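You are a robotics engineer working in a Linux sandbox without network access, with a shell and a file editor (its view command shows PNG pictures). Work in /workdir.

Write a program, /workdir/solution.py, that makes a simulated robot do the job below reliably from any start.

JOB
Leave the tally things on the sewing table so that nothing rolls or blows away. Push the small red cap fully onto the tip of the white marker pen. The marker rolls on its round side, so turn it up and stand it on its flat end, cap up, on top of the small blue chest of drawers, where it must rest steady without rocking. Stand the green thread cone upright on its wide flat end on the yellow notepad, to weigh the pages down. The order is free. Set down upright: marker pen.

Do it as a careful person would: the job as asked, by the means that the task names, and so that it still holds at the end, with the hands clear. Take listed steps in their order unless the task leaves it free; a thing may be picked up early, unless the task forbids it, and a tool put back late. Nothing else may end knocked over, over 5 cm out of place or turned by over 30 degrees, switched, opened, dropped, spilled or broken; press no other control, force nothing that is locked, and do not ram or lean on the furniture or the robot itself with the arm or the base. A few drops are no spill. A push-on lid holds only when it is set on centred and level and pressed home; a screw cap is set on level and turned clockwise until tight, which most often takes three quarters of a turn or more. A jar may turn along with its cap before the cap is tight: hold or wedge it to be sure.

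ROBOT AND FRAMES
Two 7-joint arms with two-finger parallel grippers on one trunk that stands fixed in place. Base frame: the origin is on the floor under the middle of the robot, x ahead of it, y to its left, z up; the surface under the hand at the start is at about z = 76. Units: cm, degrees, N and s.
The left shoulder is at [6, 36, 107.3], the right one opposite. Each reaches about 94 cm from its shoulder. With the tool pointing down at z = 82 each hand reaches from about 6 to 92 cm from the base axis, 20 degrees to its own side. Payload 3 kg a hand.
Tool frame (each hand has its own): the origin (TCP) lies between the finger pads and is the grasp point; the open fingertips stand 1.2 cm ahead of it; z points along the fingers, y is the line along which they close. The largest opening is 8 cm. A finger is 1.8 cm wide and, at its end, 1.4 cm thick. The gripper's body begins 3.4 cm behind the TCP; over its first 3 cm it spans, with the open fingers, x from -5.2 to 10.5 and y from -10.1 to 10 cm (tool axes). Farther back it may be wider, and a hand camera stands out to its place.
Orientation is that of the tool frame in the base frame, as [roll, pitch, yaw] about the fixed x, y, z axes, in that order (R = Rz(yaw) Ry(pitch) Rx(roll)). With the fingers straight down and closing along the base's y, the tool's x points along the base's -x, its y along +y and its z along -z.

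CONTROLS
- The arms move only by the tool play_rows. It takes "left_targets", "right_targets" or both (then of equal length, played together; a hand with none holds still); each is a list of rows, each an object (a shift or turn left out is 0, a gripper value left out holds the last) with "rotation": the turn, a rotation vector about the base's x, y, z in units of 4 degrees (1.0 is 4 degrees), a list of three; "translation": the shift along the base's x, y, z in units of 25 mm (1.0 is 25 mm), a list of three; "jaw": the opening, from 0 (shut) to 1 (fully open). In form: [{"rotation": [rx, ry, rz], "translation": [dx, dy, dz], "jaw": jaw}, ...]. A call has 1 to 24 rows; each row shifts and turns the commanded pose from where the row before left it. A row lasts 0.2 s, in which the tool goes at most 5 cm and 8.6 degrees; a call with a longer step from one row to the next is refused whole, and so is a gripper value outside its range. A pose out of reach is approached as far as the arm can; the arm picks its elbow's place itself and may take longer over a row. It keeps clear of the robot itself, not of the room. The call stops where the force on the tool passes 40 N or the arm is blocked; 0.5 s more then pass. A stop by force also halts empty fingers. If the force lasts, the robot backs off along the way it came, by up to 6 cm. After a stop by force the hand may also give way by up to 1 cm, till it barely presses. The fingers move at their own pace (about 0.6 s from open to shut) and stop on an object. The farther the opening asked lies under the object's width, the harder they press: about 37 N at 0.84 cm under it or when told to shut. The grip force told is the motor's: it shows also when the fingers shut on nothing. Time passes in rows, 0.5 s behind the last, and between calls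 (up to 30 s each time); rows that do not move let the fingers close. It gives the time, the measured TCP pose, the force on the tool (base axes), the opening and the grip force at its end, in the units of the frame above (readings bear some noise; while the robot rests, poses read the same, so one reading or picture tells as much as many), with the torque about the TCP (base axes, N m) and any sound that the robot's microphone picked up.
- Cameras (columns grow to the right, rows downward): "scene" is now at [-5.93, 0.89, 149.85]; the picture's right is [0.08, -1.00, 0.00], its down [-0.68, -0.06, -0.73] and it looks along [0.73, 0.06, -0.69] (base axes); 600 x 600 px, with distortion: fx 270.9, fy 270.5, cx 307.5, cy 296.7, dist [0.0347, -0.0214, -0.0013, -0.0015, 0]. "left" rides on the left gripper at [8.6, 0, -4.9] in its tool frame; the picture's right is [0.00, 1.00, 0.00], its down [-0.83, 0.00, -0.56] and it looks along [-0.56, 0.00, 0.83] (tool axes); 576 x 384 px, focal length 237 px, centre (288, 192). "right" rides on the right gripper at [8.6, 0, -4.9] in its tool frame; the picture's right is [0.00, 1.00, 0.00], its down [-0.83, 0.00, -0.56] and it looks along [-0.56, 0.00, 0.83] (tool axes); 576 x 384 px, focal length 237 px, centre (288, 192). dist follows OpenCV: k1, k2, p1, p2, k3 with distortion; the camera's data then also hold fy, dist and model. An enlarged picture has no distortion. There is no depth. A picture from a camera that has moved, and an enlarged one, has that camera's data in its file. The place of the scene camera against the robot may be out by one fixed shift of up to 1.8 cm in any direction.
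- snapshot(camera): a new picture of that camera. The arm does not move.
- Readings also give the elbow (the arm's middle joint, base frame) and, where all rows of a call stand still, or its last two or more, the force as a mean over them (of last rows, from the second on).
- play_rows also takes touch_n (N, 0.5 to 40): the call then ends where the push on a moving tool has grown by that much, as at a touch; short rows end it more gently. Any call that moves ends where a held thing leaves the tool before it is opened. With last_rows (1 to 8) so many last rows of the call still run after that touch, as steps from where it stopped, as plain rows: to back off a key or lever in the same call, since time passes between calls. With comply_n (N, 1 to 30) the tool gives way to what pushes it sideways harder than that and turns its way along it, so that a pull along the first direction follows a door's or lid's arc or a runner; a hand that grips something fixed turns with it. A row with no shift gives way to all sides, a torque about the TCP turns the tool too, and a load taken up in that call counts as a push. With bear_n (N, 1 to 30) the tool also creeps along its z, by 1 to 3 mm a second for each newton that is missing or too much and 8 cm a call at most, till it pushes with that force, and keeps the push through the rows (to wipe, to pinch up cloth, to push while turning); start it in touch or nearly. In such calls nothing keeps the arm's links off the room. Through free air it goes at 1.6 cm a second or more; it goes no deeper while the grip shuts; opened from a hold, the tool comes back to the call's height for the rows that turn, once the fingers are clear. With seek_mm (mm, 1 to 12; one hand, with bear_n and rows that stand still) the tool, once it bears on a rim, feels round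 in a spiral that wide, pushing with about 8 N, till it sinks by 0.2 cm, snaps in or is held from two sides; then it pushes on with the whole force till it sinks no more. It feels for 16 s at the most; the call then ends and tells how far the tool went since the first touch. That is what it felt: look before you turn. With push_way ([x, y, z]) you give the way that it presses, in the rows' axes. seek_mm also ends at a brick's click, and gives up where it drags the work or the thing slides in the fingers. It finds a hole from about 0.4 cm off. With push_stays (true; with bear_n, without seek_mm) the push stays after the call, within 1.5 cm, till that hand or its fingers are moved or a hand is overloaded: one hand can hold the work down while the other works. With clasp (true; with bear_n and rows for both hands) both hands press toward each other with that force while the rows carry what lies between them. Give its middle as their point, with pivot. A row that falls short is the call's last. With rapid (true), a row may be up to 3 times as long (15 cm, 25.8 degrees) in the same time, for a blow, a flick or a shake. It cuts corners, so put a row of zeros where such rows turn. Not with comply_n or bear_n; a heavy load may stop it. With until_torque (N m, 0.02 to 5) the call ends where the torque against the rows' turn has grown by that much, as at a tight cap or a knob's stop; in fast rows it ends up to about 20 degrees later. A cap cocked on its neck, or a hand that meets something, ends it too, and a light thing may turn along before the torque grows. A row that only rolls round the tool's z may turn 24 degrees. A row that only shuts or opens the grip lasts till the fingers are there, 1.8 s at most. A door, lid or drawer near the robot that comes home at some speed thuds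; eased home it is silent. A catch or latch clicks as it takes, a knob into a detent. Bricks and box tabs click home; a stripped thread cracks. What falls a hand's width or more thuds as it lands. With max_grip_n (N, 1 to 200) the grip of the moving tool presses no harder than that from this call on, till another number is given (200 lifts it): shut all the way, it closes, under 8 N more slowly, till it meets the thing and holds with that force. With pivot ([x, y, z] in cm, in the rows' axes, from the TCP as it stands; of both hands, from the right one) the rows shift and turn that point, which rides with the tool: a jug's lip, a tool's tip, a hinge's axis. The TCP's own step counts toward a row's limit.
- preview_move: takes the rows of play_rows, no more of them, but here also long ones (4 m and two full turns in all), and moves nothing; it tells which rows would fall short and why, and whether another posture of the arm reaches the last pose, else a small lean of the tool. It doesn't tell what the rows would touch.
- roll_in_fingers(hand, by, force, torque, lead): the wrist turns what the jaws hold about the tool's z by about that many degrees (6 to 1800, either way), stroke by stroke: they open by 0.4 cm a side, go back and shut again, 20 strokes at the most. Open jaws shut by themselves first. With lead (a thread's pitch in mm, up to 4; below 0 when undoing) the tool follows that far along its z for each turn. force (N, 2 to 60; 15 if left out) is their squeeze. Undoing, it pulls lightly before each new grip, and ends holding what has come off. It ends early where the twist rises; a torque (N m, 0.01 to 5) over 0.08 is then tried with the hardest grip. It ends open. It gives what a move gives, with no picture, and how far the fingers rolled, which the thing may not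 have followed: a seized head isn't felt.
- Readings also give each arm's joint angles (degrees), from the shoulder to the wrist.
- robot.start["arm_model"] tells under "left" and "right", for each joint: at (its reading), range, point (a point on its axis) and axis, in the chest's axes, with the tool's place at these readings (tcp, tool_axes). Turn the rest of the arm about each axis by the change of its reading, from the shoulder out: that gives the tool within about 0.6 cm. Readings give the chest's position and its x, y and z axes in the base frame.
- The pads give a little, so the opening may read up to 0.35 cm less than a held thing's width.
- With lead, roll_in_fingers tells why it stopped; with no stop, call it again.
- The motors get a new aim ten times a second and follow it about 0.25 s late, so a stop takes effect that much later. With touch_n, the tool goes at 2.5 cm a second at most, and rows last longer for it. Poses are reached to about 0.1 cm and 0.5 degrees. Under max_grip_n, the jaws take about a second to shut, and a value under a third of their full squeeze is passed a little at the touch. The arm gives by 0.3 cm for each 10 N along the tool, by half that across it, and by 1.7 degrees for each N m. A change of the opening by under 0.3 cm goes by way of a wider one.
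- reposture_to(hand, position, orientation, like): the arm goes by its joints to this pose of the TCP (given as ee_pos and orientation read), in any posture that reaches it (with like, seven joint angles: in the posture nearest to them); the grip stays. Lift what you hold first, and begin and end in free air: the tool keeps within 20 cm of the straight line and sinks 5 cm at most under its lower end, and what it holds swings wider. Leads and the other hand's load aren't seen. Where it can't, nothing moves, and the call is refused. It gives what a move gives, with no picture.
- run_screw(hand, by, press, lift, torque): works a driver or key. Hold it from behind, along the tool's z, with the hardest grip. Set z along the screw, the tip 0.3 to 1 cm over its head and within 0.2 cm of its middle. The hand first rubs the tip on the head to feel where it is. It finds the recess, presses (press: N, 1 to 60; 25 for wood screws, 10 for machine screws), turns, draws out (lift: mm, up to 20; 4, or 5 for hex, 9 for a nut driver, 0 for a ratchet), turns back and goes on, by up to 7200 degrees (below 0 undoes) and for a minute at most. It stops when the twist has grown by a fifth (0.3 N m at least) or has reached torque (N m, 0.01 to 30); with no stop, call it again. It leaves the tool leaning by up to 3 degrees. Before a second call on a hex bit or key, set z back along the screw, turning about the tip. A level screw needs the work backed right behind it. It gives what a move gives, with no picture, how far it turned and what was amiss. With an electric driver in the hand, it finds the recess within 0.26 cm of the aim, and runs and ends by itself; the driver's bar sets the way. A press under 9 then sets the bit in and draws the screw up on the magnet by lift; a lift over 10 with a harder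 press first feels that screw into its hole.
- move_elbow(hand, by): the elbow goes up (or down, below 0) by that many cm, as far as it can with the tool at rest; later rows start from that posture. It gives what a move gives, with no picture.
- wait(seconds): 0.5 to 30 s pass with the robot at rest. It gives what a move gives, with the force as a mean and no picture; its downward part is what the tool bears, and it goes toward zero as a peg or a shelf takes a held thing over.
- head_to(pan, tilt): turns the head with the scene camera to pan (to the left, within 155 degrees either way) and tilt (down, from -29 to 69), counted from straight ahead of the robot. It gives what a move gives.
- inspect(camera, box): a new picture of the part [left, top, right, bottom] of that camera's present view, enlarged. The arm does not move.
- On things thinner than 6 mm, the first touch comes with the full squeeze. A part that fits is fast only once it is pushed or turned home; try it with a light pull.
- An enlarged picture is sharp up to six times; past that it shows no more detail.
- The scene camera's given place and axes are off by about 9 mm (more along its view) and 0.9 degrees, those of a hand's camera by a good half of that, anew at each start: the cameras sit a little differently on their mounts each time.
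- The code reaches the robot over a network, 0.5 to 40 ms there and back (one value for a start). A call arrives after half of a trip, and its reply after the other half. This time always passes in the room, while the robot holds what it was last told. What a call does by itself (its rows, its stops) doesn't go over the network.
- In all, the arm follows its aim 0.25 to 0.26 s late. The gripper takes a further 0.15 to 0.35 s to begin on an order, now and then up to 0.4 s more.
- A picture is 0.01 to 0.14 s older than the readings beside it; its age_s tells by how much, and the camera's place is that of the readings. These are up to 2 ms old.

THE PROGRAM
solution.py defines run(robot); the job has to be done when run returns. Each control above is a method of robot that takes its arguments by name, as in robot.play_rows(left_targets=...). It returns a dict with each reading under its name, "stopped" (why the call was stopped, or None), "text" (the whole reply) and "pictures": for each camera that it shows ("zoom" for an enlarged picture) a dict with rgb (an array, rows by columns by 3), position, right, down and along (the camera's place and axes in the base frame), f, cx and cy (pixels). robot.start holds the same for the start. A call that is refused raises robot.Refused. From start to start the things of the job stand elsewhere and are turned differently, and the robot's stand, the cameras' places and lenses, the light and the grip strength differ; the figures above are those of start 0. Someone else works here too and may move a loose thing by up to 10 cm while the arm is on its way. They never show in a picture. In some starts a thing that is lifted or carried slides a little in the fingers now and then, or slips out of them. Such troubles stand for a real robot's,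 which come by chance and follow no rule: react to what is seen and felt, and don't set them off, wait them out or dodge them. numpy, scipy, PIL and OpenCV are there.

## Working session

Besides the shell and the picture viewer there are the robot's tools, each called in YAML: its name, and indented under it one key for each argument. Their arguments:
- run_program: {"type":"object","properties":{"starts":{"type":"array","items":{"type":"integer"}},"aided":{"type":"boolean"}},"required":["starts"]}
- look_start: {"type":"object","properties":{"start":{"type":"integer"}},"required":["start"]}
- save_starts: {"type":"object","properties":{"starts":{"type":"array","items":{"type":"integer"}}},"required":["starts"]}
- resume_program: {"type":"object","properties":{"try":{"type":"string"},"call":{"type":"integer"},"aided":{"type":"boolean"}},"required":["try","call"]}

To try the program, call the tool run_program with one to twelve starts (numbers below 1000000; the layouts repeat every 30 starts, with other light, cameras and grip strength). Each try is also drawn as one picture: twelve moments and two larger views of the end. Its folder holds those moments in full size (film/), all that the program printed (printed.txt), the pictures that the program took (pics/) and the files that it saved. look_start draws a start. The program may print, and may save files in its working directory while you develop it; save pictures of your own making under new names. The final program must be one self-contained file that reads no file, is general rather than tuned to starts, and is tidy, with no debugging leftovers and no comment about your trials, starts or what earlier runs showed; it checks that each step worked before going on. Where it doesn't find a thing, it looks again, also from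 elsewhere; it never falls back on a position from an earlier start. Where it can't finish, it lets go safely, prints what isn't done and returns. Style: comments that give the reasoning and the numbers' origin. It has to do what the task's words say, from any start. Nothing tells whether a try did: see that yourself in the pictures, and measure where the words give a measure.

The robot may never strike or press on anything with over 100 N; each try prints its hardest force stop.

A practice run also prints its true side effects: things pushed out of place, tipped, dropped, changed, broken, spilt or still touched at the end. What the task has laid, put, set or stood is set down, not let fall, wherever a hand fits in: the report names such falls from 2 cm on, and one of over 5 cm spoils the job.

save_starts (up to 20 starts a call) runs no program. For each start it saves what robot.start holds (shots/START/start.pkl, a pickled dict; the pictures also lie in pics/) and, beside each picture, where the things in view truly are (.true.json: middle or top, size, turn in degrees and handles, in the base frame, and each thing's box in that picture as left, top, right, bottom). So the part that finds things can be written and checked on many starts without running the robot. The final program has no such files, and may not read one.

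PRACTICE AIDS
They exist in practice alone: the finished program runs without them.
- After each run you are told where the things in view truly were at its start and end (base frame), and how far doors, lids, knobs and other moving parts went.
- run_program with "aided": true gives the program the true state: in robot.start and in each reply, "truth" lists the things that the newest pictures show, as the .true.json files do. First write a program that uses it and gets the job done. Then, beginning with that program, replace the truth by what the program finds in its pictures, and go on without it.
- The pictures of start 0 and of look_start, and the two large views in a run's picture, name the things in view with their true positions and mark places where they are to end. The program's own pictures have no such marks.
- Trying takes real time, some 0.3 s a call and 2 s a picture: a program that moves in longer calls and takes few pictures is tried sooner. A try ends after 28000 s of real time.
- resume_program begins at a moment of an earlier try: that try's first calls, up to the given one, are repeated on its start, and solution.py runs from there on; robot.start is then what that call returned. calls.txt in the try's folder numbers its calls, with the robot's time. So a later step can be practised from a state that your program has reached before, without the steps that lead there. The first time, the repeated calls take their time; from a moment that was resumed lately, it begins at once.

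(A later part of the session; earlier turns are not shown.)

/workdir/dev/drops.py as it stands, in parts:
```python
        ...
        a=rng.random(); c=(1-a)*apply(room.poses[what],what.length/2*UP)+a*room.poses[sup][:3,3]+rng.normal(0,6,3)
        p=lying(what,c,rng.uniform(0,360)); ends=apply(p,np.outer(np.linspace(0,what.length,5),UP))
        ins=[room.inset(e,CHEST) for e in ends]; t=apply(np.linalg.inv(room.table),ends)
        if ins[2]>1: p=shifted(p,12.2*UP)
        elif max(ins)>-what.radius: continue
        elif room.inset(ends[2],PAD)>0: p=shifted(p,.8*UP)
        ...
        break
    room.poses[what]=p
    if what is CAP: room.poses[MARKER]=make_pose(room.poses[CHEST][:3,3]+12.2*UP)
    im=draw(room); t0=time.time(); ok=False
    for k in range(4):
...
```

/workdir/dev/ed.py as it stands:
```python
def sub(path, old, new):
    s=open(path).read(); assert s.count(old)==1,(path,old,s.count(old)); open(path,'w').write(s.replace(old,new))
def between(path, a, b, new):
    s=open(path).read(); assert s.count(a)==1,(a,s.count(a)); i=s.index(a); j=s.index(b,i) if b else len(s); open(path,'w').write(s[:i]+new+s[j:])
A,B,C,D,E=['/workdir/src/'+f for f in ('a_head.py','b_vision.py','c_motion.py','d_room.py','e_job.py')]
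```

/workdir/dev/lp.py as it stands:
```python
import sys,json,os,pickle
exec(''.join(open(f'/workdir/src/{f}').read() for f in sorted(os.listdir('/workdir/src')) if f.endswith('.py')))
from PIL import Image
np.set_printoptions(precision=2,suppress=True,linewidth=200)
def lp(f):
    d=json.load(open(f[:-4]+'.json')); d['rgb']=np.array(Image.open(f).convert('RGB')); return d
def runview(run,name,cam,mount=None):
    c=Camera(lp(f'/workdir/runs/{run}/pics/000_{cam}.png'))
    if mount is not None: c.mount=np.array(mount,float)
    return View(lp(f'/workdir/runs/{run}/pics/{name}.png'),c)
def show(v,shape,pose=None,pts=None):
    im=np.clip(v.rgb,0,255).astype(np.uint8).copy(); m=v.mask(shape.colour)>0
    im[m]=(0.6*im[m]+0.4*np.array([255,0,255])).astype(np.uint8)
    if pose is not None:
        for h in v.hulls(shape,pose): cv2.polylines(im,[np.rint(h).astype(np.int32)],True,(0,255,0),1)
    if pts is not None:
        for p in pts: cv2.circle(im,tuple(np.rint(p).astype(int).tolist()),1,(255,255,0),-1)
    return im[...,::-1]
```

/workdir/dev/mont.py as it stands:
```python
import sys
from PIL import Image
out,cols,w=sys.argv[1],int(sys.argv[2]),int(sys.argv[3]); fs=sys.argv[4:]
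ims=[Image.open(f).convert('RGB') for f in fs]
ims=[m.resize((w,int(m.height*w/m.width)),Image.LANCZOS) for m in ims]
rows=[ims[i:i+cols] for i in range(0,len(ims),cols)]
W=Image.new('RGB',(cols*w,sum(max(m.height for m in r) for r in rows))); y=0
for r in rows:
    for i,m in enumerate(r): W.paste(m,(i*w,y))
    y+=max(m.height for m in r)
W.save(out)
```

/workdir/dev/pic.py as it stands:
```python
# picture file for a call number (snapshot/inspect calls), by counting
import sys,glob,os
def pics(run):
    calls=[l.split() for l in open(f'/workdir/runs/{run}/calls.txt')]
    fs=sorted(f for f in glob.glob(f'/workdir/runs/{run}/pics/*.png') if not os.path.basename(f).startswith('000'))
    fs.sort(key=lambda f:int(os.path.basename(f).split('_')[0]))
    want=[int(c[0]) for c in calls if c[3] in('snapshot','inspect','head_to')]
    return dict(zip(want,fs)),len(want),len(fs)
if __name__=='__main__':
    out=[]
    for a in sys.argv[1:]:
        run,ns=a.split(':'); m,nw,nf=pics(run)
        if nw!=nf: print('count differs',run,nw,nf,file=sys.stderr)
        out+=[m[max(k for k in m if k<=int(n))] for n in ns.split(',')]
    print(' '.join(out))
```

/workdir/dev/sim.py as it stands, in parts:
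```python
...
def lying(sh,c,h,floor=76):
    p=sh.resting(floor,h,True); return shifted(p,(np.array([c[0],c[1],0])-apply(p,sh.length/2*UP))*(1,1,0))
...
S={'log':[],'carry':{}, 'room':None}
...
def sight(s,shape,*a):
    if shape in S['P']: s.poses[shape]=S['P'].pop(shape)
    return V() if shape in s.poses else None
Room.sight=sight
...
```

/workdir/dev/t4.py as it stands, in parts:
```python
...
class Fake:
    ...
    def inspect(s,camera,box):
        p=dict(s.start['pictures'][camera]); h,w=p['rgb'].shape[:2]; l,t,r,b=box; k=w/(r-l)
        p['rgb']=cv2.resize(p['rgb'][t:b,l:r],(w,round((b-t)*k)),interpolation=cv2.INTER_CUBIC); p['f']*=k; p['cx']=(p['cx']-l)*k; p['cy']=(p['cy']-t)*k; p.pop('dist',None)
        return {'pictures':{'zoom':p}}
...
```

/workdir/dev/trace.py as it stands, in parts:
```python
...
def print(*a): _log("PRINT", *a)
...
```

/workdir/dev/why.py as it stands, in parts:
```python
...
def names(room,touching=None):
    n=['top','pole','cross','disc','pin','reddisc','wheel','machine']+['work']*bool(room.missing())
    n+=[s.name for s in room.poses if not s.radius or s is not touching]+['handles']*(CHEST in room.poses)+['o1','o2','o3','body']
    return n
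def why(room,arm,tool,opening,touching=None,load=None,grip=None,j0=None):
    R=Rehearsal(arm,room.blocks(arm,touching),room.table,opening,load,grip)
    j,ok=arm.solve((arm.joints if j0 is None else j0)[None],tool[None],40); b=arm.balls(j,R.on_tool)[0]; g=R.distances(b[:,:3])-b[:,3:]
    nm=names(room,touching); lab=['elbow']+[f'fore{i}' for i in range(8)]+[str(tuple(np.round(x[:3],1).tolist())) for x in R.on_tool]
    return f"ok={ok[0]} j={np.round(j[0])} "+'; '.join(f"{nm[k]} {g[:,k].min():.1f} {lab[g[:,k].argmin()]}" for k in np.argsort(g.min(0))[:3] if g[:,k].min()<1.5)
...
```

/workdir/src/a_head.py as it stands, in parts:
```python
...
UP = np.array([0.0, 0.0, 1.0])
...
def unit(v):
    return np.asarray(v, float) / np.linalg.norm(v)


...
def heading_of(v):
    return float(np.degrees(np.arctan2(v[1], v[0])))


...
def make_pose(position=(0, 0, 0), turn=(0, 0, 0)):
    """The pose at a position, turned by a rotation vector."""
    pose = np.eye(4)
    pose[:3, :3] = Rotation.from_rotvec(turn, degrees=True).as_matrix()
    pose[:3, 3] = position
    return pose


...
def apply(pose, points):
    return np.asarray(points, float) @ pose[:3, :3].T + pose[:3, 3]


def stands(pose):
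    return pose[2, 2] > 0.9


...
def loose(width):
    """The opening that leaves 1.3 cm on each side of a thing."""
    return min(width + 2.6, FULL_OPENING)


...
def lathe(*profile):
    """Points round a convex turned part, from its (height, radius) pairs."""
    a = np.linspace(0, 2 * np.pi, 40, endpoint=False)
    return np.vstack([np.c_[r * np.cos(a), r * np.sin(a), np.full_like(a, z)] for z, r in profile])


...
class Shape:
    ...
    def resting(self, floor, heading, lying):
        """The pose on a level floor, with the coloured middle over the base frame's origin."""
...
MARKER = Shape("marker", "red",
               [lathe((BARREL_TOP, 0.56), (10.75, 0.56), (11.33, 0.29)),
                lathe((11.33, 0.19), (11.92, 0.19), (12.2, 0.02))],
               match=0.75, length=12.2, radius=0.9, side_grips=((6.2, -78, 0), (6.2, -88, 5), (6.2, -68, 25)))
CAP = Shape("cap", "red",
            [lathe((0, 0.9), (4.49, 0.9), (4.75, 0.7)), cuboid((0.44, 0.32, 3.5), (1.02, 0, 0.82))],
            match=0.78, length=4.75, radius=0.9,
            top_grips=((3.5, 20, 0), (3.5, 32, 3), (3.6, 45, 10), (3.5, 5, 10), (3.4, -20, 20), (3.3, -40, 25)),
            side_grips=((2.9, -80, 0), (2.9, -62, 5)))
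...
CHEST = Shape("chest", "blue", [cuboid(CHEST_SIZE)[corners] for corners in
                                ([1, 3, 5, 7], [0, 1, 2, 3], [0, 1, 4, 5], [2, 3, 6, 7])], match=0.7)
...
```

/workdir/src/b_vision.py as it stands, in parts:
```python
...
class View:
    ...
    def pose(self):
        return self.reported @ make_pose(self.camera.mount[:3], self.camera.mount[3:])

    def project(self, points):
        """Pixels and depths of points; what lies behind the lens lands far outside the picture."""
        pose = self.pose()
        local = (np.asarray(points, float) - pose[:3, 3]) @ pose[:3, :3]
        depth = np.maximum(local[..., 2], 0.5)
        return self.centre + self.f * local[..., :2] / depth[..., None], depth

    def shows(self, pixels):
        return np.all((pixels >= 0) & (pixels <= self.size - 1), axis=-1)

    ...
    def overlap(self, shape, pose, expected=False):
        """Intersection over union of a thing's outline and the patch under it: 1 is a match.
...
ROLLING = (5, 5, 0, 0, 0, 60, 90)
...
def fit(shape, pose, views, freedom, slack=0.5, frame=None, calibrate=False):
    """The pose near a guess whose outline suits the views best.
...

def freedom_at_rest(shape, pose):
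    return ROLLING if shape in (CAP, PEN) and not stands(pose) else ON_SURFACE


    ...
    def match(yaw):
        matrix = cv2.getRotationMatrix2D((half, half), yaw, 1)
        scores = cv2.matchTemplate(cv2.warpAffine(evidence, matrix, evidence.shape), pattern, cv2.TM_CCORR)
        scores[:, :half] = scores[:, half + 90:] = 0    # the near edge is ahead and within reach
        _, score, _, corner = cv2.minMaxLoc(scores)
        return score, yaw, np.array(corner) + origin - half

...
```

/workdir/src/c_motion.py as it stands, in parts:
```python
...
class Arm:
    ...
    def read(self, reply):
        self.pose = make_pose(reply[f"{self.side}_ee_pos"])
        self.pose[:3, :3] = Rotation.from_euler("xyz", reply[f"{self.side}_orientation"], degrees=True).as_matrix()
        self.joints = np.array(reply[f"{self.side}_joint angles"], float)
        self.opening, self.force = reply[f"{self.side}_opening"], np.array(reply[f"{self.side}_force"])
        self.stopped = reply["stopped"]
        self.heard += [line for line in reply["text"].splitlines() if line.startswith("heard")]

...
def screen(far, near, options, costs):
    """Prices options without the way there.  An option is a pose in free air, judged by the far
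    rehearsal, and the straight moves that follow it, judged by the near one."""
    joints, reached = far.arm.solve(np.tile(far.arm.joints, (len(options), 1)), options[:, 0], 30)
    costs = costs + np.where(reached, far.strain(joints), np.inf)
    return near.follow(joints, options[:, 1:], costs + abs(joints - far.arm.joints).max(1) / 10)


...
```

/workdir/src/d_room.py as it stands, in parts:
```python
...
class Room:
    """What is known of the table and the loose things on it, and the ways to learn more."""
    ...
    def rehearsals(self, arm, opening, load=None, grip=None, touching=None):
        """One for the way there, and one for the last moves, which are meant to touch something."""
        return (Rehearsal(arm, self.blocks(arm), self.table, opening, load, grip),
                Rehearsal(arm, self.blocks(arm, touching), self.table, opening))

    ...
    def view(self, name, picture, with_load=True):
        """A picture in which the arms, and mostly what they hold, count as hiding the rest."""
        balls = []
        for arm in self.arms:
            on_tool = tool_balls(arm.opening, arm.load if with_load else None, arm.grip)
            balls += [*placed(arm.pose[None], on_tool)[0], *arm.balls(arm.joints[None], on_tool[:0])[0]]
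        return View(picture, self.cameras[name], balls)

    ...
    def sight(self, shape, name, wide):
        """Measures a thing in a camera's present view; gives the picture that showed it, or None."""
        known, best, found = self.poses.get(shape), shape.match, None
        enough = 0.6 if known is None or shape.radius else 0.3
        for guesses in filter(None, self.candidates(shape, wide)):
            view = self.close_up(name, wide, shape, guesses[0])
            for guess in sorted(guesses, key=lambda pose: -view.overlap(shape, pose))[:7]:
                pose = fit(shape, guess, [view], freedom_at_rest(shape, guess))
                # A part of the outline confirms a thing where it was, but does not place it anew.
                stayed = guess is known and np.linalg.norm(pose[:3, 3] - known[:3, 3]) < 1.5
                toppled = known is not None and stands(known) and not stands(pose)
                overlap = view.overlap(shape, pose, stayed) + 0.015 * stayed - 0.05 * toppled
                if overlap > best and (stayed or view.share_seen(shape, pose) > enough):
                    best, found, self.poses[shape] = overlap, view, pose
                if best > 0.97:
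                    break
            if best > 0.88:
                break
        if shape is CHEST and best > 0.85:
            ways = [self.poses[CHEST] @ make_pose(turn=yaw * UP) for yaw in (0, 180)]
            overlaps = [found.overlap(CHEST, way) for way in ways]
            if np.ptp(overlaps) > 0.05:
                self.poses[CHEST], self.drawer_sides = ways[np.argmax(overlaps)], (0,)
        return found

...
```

```bash
cd /workdir && cat > /tmp/a.py <<'EOF'
exec(open('/workdir/dev/lp.py').read())
import subprocess,re
def V(run,n,cam,m=None): return runview(run,os.path.basename(subprocess.check_output(f'python3 /workdir/dev/pic.py {run}:{n}',shell=True,text=True).strip())[:-4],cam,m)
ims=[]
for run,m,ns in (('020_start10',[0.38,0.27,0.59,0.2,0.15,-0.32],range(150,200)),('020_start16',[0.2,-0.47,-0.71,-0.24,0.15,0.25],range(300,330))):
  for l in open(f'/workdir/runs/{run}/trace.txt'):
    mm=re.match(r'\[(\d+) \d+s\] sight cap left \[(.*?)\] z\[(.*?)\] h(-?\d+)',l)
    if not mm or int(mm[1]) not in ns: continue
    z=unit(np.array(mm[3].split(),float))
    if z[2]>.5: continue
    v=V(run,int(mm[1]),'left',m); best=None
    for spin in (-60,60):
        g=CAP.resting(0,heading_of(z),True)@make_pose(turn=spin*UP); g[:3,3]=np.array(mm[2].split(),float); p=fit(CAP,g,[v],ROLLING)
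        if best is None or v.overlap(CAP,p)>v.overlap(CAP,best): best=p
    p=best; lens=apply(np.linalg.inv(p),v.pose()[:3,3]); end=0 if lens[2]<2.4 else 4.75
    ang=np.degrees(np.arcsin(((lens[2]-end) if end else -lens[2])/np.linalg.norm(lens-end*UP)))
    px=np.rint(v.project(apply(p,lathe(*[(end,r) for r in (0.1,.2,.3,.4,.5,.65,.75)])))[0]).astype(int); c=v.rgb[px[:,1],px[:,0],0].reshape(7,40)
    print(run[-2:],mm[1],'mouth' if not end else 'top',round(ang),np.median(c,axis=1).round(), np.percentile(c[:6],[10,90]).round())
    im=np.clip(v.rgb,0,255).astype(np.uint8)[...,::-1].copy(); ims.append(cv2.resize(im,None,fx=.6,fy=.6))
while len(ims)%5: ims.append(ims[0]*0)
cv2.imwrite('/workdir/pics/m.png',np.vstack([np.hstack(ims[i:i+5]) for i in range(0,len(ims),5)]))
EOF
python3 /tmp/a.py
```

```text
10 152 mouth 25 [43. 41. 45. 48. 49. 88. 91.] [20. 90.]
10 160 mouth 30 [22. 24. 26. 34. 40. 88. 89.] [15. 88.]
10 169 mouth 53 [33. 28. 32. 37. 42. 90. 91.] [20. 86.]
10 177 mouth 30 [19. 21. 22. 29. 35. 78. 80.] [13. 79.]
10 186 mouth 53 [27. 26. 29. 34. 39. 83. 85.] [18. 80.]
10 194 mouth 30 [22. 23. 25. 33. 38. 86. 86.] [15. 87.]
16 309 mouth 55 [42. 39. 41. 44. 45. 62. 64.] [33. 58.]
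16 319 mouth 37 [42. 42. 46. 51. 54. 86. 87.] [32. 80.]
16 323 top 31 [77. 76. 76. 76. 76. 76. 70.] [67. 78.]
16 326 top 31 [86. 86. 86. 86. 86. 85. 79.] [76. 88.]
```

View /workdir/pics/m.png

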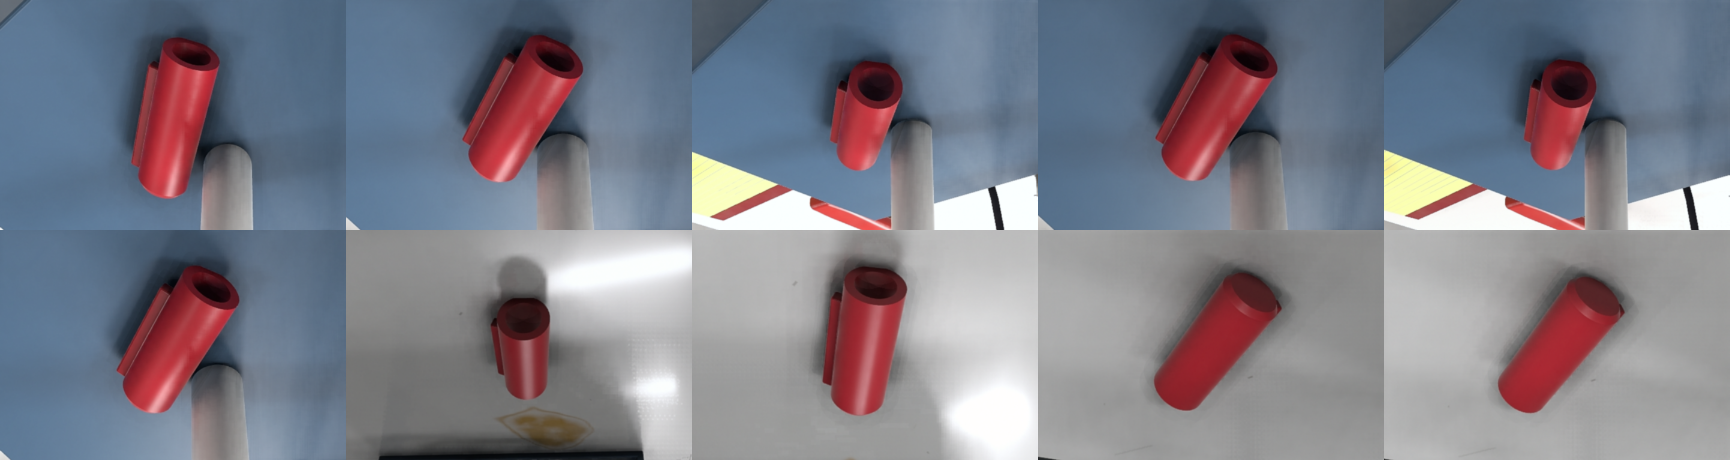

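```bash
cd /workdir && cat > /tmp/e.py <<'EOF'
exec(open('/workdir/dev/ed.py').read())
sub(B,'''def freedom_at_rest(shape, pose):''','''def mouth_checked(pose, view):
    """The cap's pose, turned end for end if the end in view is the other one.

    The outline hardly tells the ends apart, but the mouth is at most 0.7 times as bright as its
    rim, while the closed end is even.
    """
    lens = apply(np.linalg.inv(pose), view.pose()[:3, 3])
    end = 0 if lens[2] < CAP.length / 2 else CAP.length
    rings = view.project(apply(pose, lathe((end, 0.3), (end, 0.7))))[0]
    if abs(unit(lens - end * UP)[2]) < 0.3 or not view.shows(rings).all():
        return pose
    middle, rim = np.median(map_coordinates(view.rgb[..., 0], rings.T[::-1], order=1).reshape(2, -1), axis=1)
    return pose if (middle < 0.83 * rim) == (end == 0) else pose @ make_pose(CAP.length * UP, (180, 0, 0))


def freedom_at_rest(shape, pose):''')
sub(D,'''        if shape is CHEST and best > 0.85:''','''        if shape is CAP and best > 0.88 and not stands(self.poses[CAP]):
            self.poses[CAP] = mouth_checked(self.poses[CAP], found)
        if shape is CHEST and best > 0.85:''')
s=open('/workdir/dev/sim.py').read()
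s=s.replace("    if shape in S['P']: s.poses[shape]=S['P'].pop(shape)\n","    s.drawer_sides=(0,)\n    if shape in S['P']: s.poses[shape]=S['P'].pop(shape)\n")
open('/workdir/dev/sim.py','w').write(s)
s=open('/workdir/dev/why.py').read()
s=s.replace("['handles']*(CHEST in room.poses)","['handles']*len(room.drawer_sides)*(CHEST in room.poses)")
open('/workdir/dev/why.py','w').write(s)
s=open('/workdir/dev/drops.py').read()
s=s.replace("p=lying(what,c,rng.uniform(0,360));","p=lying(what,c,rng.uniform(0,360))\n        if what is not MARKER and rng.random()<.4: p=make_pose((*c[:2],76),rng.uniform(0,360)*UP)\n        if what is CAP and np.linalg.norm(c[:2]-room.poses[CHEST][:2,3])<3: continue\n        pass;")
s=s.replace("    room.poses[what]=p\n","    room.poses[what]=p\n    if len(sys.argv)>4 and str(it) not in sys.argv[4:]: continue\n")
open('/workdir/dev/drops.py','w').write(s)
EOF
python3 /tmp/e.py; rm /tmp/drop_*; export OMP_NUM_THREADS=1; (timeout 550 python3 dev/drops.py c 1 50 > /tmp/c.txt 2>&1 &  timeout 550 python3 dev/drops.py m 1 40 > /tmp/m.txt 2>&1; wait); cat /tmp/c.txt /tmp/m.txt | cut -c1-200; python3 dev/mont.py pics/m.png 5 400 /tmp/drop_c*.png /tmp/drop_m*.png
```

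```text
2 3 False [' arm finds no free way', ' arm finds no free way', ' arm finds no free way', ' arm finds no free way'] 2s
5 8 False [' arm finds no free way', ' arm finds no free way', ' arm finds no free way', ' arm finds no free way'] 2s
9 8 False [' arm finds no free way', ' arm finds no free way', ' arm finds no free way', ' arm finds no free way'] 2s
10 17 False ['cap@105', ' had to be moved first', 'cap@80', ' arm finds no free way', 'cap@80', ' arm finds no free way'] 4s
11 17 False [' arm finds no free way', ' arm finds no free way', ' arm finds no free way', ' arm finds no free way'] 2s
12 13 False [' arm finds no free way', ' arm finds no free way', ' arm finds no free way', ' arm finds no free way'] 3s
18 5 False ['cap@120', ' had to be moved first', 'cap@105', ' had to be moved first', 'cap@105', ' had to be moved first'] 5s
22 0 False [' arm finds no free way', ' arm finds no free way', ' arm finds no free way', ' arm finds no free way'] 3s
31 19 False ['cap@120', ' had to be moved first', 'cap@120', ' had to be moved first', 'cap@120', ' had to be moved first'] 4s
41 24 False [' arm finds no free way', ' arm finds no free way', ' arm finds no free way', ' arm finds no free way'] 3s
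46 1 False [' arm finds no free way', ' arm finds no free way', ' arm finds no free way', ' arm finds no free way'] 2s
47 16 False [' arm finds no free way', ' arm finds no free way', ' arm finds no free way', ' arm finds no free way'] 2s
c ok 38 direct 32 of 50
3 16 False [' arm finds no free way', ' arm finds no free way', ' arm finds no free way', ' arm finds no free way'] 6s
19 9 False ['mark@150', ' had to be moved first', 'mark@120', ' had to be moved first', 'mark@120', ' had to be moved first'] 8s
23 25 False ['mark@150', ' arm finds no free way', 'mark@150', ' arm finds no free way', 'mark@150', ' arm finds no free way'] 10s
30 26 False [' arm finds no free way', ' arm finds no free way', ' arm finds no free way', ' arm finds no free way'] 5s
39 20 True ['mark@90', ' had to be moved first', 'mark@105', ' had to be moved first', 'mark@78'] 7s
m ok 36 direct 25 of 40
```

View /workdir/pics/m.png

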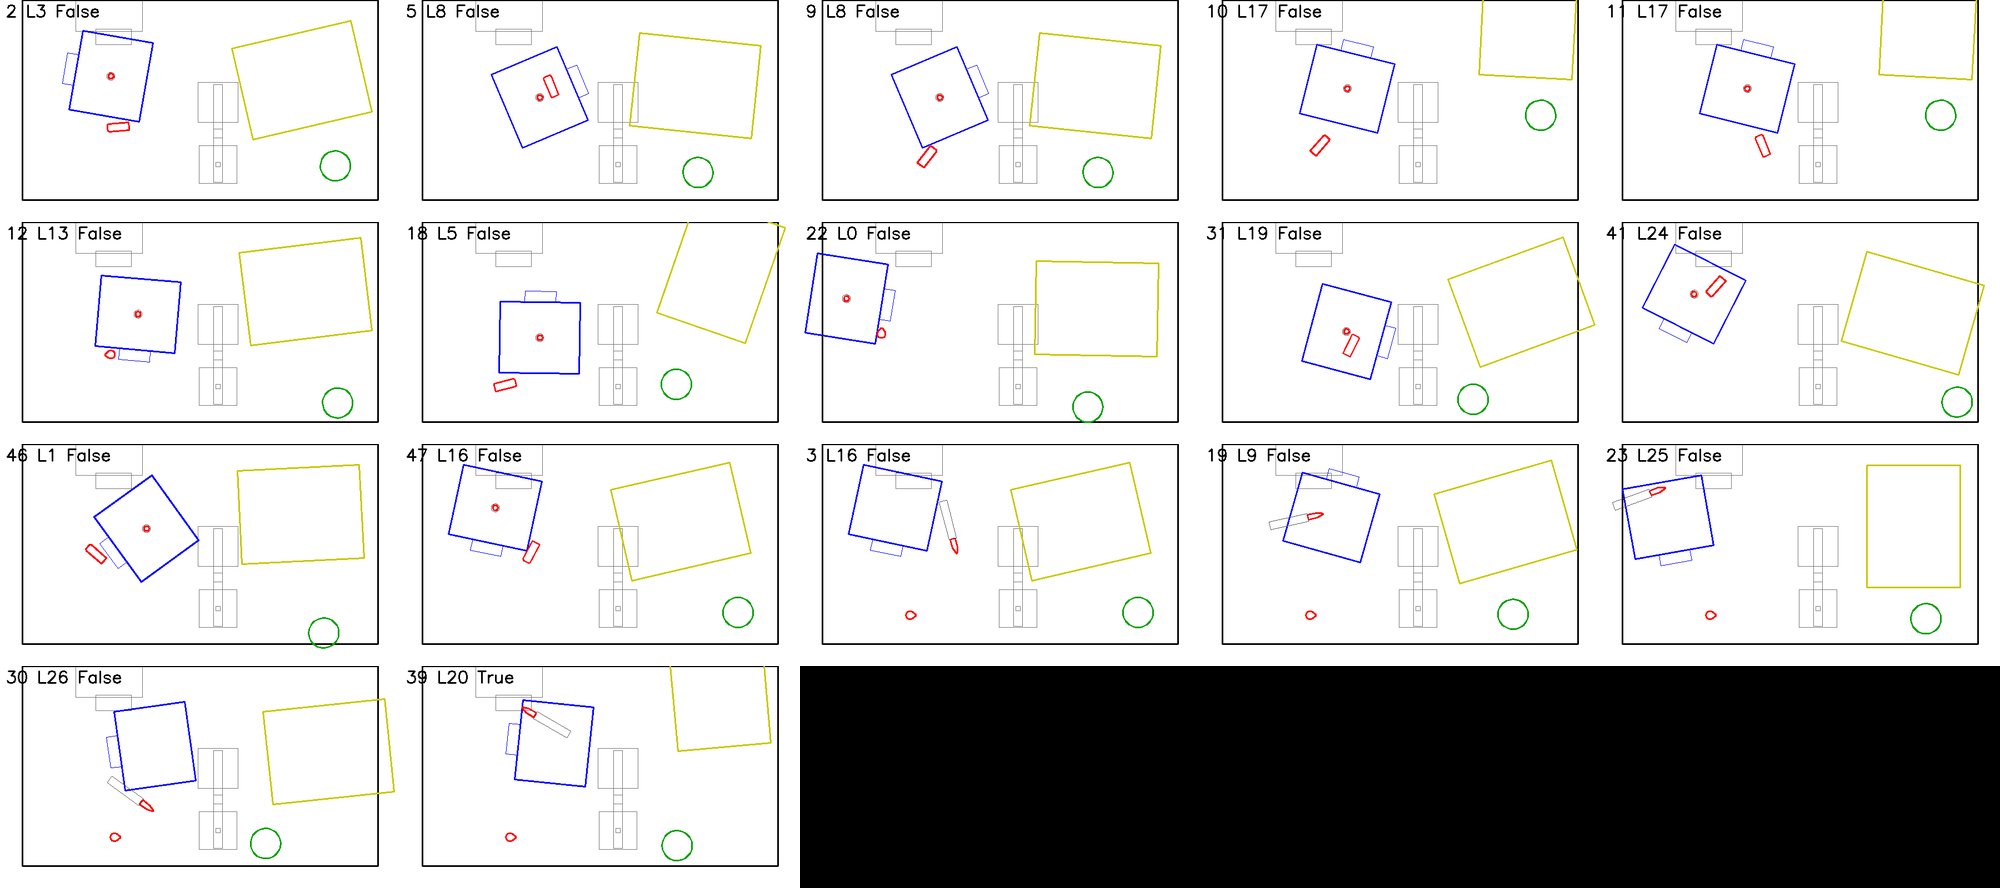

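```bash
cd /workdir && cat > /tmp/dbg.py <<'EOF'
src=open('dev/drops.py').read()
head,rest=src.split("\n",1)
exec(head)
_go=Room.go
import inspect
def go(s,arm,options,costs,touching=None):
    who=inspect.stack()[1].function+'<'+inspect.stack()[2].function
    op=loose(arm.opening) if arm.load else arm.opening
    far,near=s.rehearsals(arm,op,arm.load,arm.grip,touching); r=screen(far,near,np.array(options),np.array(costs,float)+np.zeros(len(options)))
    try: i=_go(s,arm,options,costs,touching)
    except NoWay:
        print('  NOWAY',who,'finite costs',np.isfinite(costs).sum(),'screened',np.isfinite(r).sum(),'of',len(r),'j',np.round(arm.joints)); S['fail']=(options,costs); raise
    if 'look' not in who and 'park' not in who: print('  ok',who,'screened',np.isfinite(r).sum(),'of',len(r),'cost',np.array(costs)[i].round(),'at',apply(np.linalg.inv(s.table),arm.pose[:3,3]),'z',arm.pose[:3,2],'j',np.round(arm.joints))
    return i
Room.go=go
exec(rest)
EOF
export OMP_NUM_THREADS=1; python3 /tmp/dbg.py c 1 50 10 18 31 | cut -c1-190; python3 /tmp/dbg.py m 1 40 19 23 | cut -c1-190
```

```text
  NOWAY take<take finite costs 14 screened 0 of 14 j [ 54.  20. -34. 132.  30.  19. -21.]
  ok take<take screened 15 of 160 cost 0.0 at [10.8 19.4  9.3] z [ 0.2 -0.2 -1. ] j [ 38.  25. -19. 126.  40.  20. -56.]
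  ok lay_down<move_clear screened 60 of 240 cost 39.0 at [13.  30.   4.5] z [ 0.3 -0.1 -1. ] j [ 34.  33. -23. 124.  50.  15. -42.]
  ok take<take screened 2 of 14 cost 36.0 at [14.9 29.9  9.4] z [-0.2  0.  -1. ] j [  41.   39.  -39.  104.   29.   58. -193.]
  NOWAY put_cap_on<<module> finite costs 24 screened 0 of 24 j [  40.   42.  -36.  107.   32.   52. -195.]
  ok lay_down<free_hand screened 39 of 240 cost 17.0 at [ 9.5 30.   4.5] z [-0.2  0.  -1. ] j [  43.   37.  -37.  116.   32.   48. -196.]
  ok take<take screened 7 of 14 cost 25.0 at [10.9 30.   9.4] z [-0.2  0.  -1. ] j [  44.   33.  -40.  114.   27.   53. -193.]
  NOWAY put_cap_on<<module> finite costs 24 screened 0 of 24 j [  43.   37.  -37.  116.   31.   48. -195.]
  ok lay_down<free_hand screened 39 of 240 cost 12.0 at [ 9.5 30.   4.6] z [-0.2  0.  -1. ] j [  43.   37.  -37.  116.   31.   48. -195.]
  ok take<take screened 7 of 14 cost 25.0 at [10.9 30.   9.4] z [-0.2  0.  -1. ] j [  43.   33.  -39.  114.   27.   53. -193.]
  NOWAY put_cap_on<<module> finite costs 24 screened 0 of 24 j [  42.   37.  -36.  117.   31.   47. -195.]
  ok lay_down<free_hand screened 39 of 240 cost 12.0 at [ 9.5 30.   4.6] z [-0.2  0.  -1. ] j [  42.   37.  -36.  117.   31.   47. -195.]
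10 17 False ['cap@105', ' had to be moved first', 'cap@80', ' arm finds no free way', 'cap@80', ' arm finds no free way'] 5s
  NOWAY take<take finite costs 14 screened 0 of 14 j [-27.  17.  44. 137. -35.  18.  25.]
  ok take<take screened 2 of 160 cost 20.0 at [ 6.  24.7  8.5] z [ 0.3 -0.4 -0.9] j [-43.  37.  47. 137. -51.   0. -10.]
  ok lay_down<move_clear screened 26 of 240 cost 70.0 at [ 9.  30.   4.5] z [ 0.5 -0.2 -0.9] j [  1.  31.   2. 138. -31. -19.  10.]
  NOWAY take<take finite costs 14 screened 0 of 14 j [-38.  15.  46. 141. -34.  16.  25.]
  ok take<take screened 39 of 160 cost 0.0 at [ 7.1 30.9  9.3] z [ 0.2 -0.1 -1. ] j [-37.  25.  41. 136. -43.  14.  16.]
  ok lay_down<move_clear screened 23 of 240 cost 500.0 at [ 9.  30.   4.6] z [ 0.2 -0.1 -1. ] j [-26.  33.  31. 130. -52.  12.  23.]
  NOWAY take<take finite costs 14 screened 0 of 14 j [-40.  16.  47. 141. -36.  16.  26.]
  ok take<take screened 39 of 160 cost 0.0 at [ 7.1 30.9  9.3] z [ 0.2 -0.1 -1. ] j [-38.  25.  42. 136. -45.  15.  17.]
  ok lay_down<move_clear screened 23 of 240 cost 500.0 at [ 9.  30.   4.6] z [ 0.2 -0.1 -1. ] j [-27.  33.  32. 130. -53.  12.  24.]
  NOWAY take<take finite costs 14 screened 0 of 14 j [-41.  16.  48. 141. -37.  17.  27.]
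  ok take<take screened 39 of 160 cost 0.0 at [ 7.1 30.9  9.3] z [ 0.2 -0.1 -1. ] j [-39.  26.  43. 136. -46.  15.  18.]
  ok lay_down<move_clear screened 23 of 240 cost 500.0 at [ 9.  30.   4.6] z [ 0.2 -0.1 -1. ] j [-28.  33.  32. 129. -54.  13.  25.]
18 5 False ['cap@120', ' had to be moved first', 'cap@105', ' had to be moved first', 'cap@105', ' had to be moved first'] 5s
  NOWAY take<take finite costs 12 screened 0 of 12 j [-126.  -18.  149.  111.   14.   39.   -9.]
  ok take<take screened 1 of 120 cost 10.0 at [13.4 12.2 20.7] z [ 0.5 -0.1 -0.9] j [-122.  -20.  149.  124.   16.   10.   -0.]
  ok lay_down<move_clear screened 1 of 240 cost 500.0 at [ 9.  25.   4.5] z [ 0.5  0.1 -0.9] j [-125.  -36.  150.  135.   24.  -10.   22.]
  NOWAY take<take finite costs 14 screened 0 of 14 j [-123.  -14.  143.  140.   28.   15.  -21.]
  ok take<take screened 12 of 160 cost 0.0 at [ 5.1 24.1  8.5] z [ 0.5  0.1 -0.9] j [-109.  -30.  141.  141.   45.   -7.    7.]
  ok lay_down<move_clear screened 1 of 240 cost 500.0 at [ 9.  25.   4.6] z [ 0.5  0.1 -0.9] j [-126.  -37.  153.  133.   42.  -10.    6.]
  NOWAY take<take finite costs 14 screened 0 of 14 j [-113.  -17.  133.  139.   38.   18.  -27.]
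  ok take<take screened 17 of 160 cost 0.0 at [ 5.1 24.1  8.5] z [ 0.5  0.1 -0.9] j [-108.  -32.  141.  139.   59.   -5.   -5.]
  ok lay_down<move_clear screened 1 of 240 cost 500.0 at [ 9.  25.   4.6] z [ 0.5  0.1 -0.9] j [-125.  -38.  155.  130.   58.   -9.   -8.]
  NOWAY take<take finite costs 14 screened 0 of 14 j [-106.  -20.  126.  138.   45.   20.  -33.]
  ok take<take screened 19 of 160 cost 0.0 at [ 8.5 27.   9.3] z [ 0.1 -0.3 -1. ] j [-133.  -25.  147.  127.   50.   35. -103.]
  ok lay_down<move_clear screened 39 of 240 cost 31.0 at [13.  30.   4.5] z [ 0.2 -0.2 -1. ] j [-136.  -37.  147.  120.   63.   29.  -84.]
31 19 False ['cap@120', ' had to be moved first', 'cap@120', ' had to be moved first', 'cap@120', ' had to be moved first'] 5s
c ok 0 direct 0 of 3
  NOWAY take<take finite costs 21 screened 0 of 21 j [ 53.  22. -44.  97.  20.  52. -12.]
  ok take<take screened 119 of 700 cost 10.0 at [25.4 34.8 17.8] z [ 0.2 -0.8 -0.5] j [  -1.   50.  -15.   73.   75.   78. -120.]
  ok lay_down<move_clear screened 1 of 240 cost 74.0 at [ 4.4 31.4  4.6] z [ 0.8 -0.3 -0.5] j [  18.   27.  -14.  135.  160.   44. -166.]
  NOWAY take<take finite costs 0 screened 0 of 21 j [  23.   10.   -4.  119.  158.   -7. -155.]
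  ok take<take screened 84 of 700 cost 0.0 at [ 5.2 31.2  8.5] z [ 0.5 -0.1 -0.9] j [ -15.   30.   26.  115.  139.  -10. -153.]
  ok lay_down<move_clear screened 8 of 240 cost 500.0 at [ 9.  30.   4.5] z [ 0.5 -0.1 -0.9] j [  -9.   39.   22.  105.  137.  -11. -152.]
  NOWAY take<take finite costs 0 screened 0 of 21 j [ -17.    1.   39.  126.  146.  -10. -142.]
  ok take<take screened 41 of 700 cost 0.0 at [ 5.2 31.2  8.5] z [ 0.5 -0.1 -0.9] j [ -15.   29.   27.  116.  133.  -10. -147.]
  ok lay_down<move_clear screened 7 of 240 cost 500.0 at [ 9.  30.   4.6] z [ 0.5 -0.1 -0.9] j [  -8.   39.   22.  107.  132.  -10. -146.]
  NOWAY take<take finite costs 0 screened 0 of 21 j [ -21.    1.   44.  127.  142.  -10. -137.]
  ok take<take screened 38 of 700 cost 0.0 at [ 5.2 31.2  8.5] z [ 0.5 -0.1 -0.9] j [ -14.   29.   27.  118.  128.  -10. -141.]
  ok lay_down<move_clear screened 7 of 240 cost 500.0 at [ 9.  30.   4.6] z [ 0.5 -0.1 -0.9] j [  -8.   38.   22.  108.  127.  -10. -140.]
19 9 False ['mark@150', ' had to be moved first', 'mark@120', ' had to be moved first', 'mark@120', ' had to be moved first'] 10s
  NOWAY take<take finite costs 21 screened 0 of 21 j [ 50.  19. -50. 103.  19.  51. -12.]
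  ok take<take screened 112 of 700 cost 0.0 at [30.7 42.7 17.8] z [ 0.3 -0.8 -0.5] j [  -9.   63.  -14.   51.   76.   79. -110.]
  NOWAY lay_down<move_clear finite costs 240 screened 0 of 240 j [  -5.   68.  -13.   45.   76.   75. -106.]
  NOWAY lay_down<free_hand finite costs 240 screened 0 of 240 j [  -5.   68.  -13.   45.   76.   75. -106.]
  NOWAY take<take finite costs 21 screened 0 of 21 j [ 49.  18. -48. 103.  18.  50. -11.]
  ok take<take screened 112 of 700 cost 0.0 at [30.7 42.7 17.8] z [ 0.3 -0.8 -0.5] j [  -9.   63.  -13.   51.   75.   79. -110.]
  NOWAY lay_down<move_clear finite costs 240 screened 0 of 240 j [  -5.   67.  -12.   45.   75.   74. -106.]
  NOWAY lay_down<free_hand finite costs 240 screened 0 of 240 j [  -5.   67.  -12.   45.   75.   74. -106.]
  NOWAY take<take finite costs 21 screened 0 of 21 j [ 47.  17. -46. 103.  17.  50. -11.]
  ok take<take screened 112 of 700 cost 0.0 at [30.7 42.7 17.8] z [ 0.3 -0.8 -0.5] j [ -10.   63.  -12.   51.   74.   78. -110.]
  NOWAY lay_down<move_clear finite costs 240 screened 0 of 240 j [  -6.   67.  -11.   45.   74.   74. -106.]
  NOWAY lay_down<free_hand finite costs 240 screened 0 of 240 j [  -6.   67.  -11.   45.   74.   74. -106.]
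  NOWAY take<take finite costs 9 screened 0 of 9 j [ 46.  17. -45. 104.  16.  50. -10.]
  ok take<take screened 74 of 220 cost 0.0 at [30.7 42.7 17.8] z [ 0.3 -0.8 -0.5] j [ -10.   63.  -11.   51.   73.   78. -110.]
  NOWAY lay_down<move_clear finite costs 240 screened 0 of 240 j [  -6.   67.  -10.   45.   73.   74. -106.]
  NOWAY lay_down<free_hand finite costs 240 screened 0 of 240 j [  -6.   67.  -10.   45.   73.   74. -106.]
23 25 False ['mark@150', ' arm finds no free way', 'mark@150', ' arm finds no free way', 'mark@150', ' arm finds no free way'] 11s
m ok 0 direct 0 of 2
```

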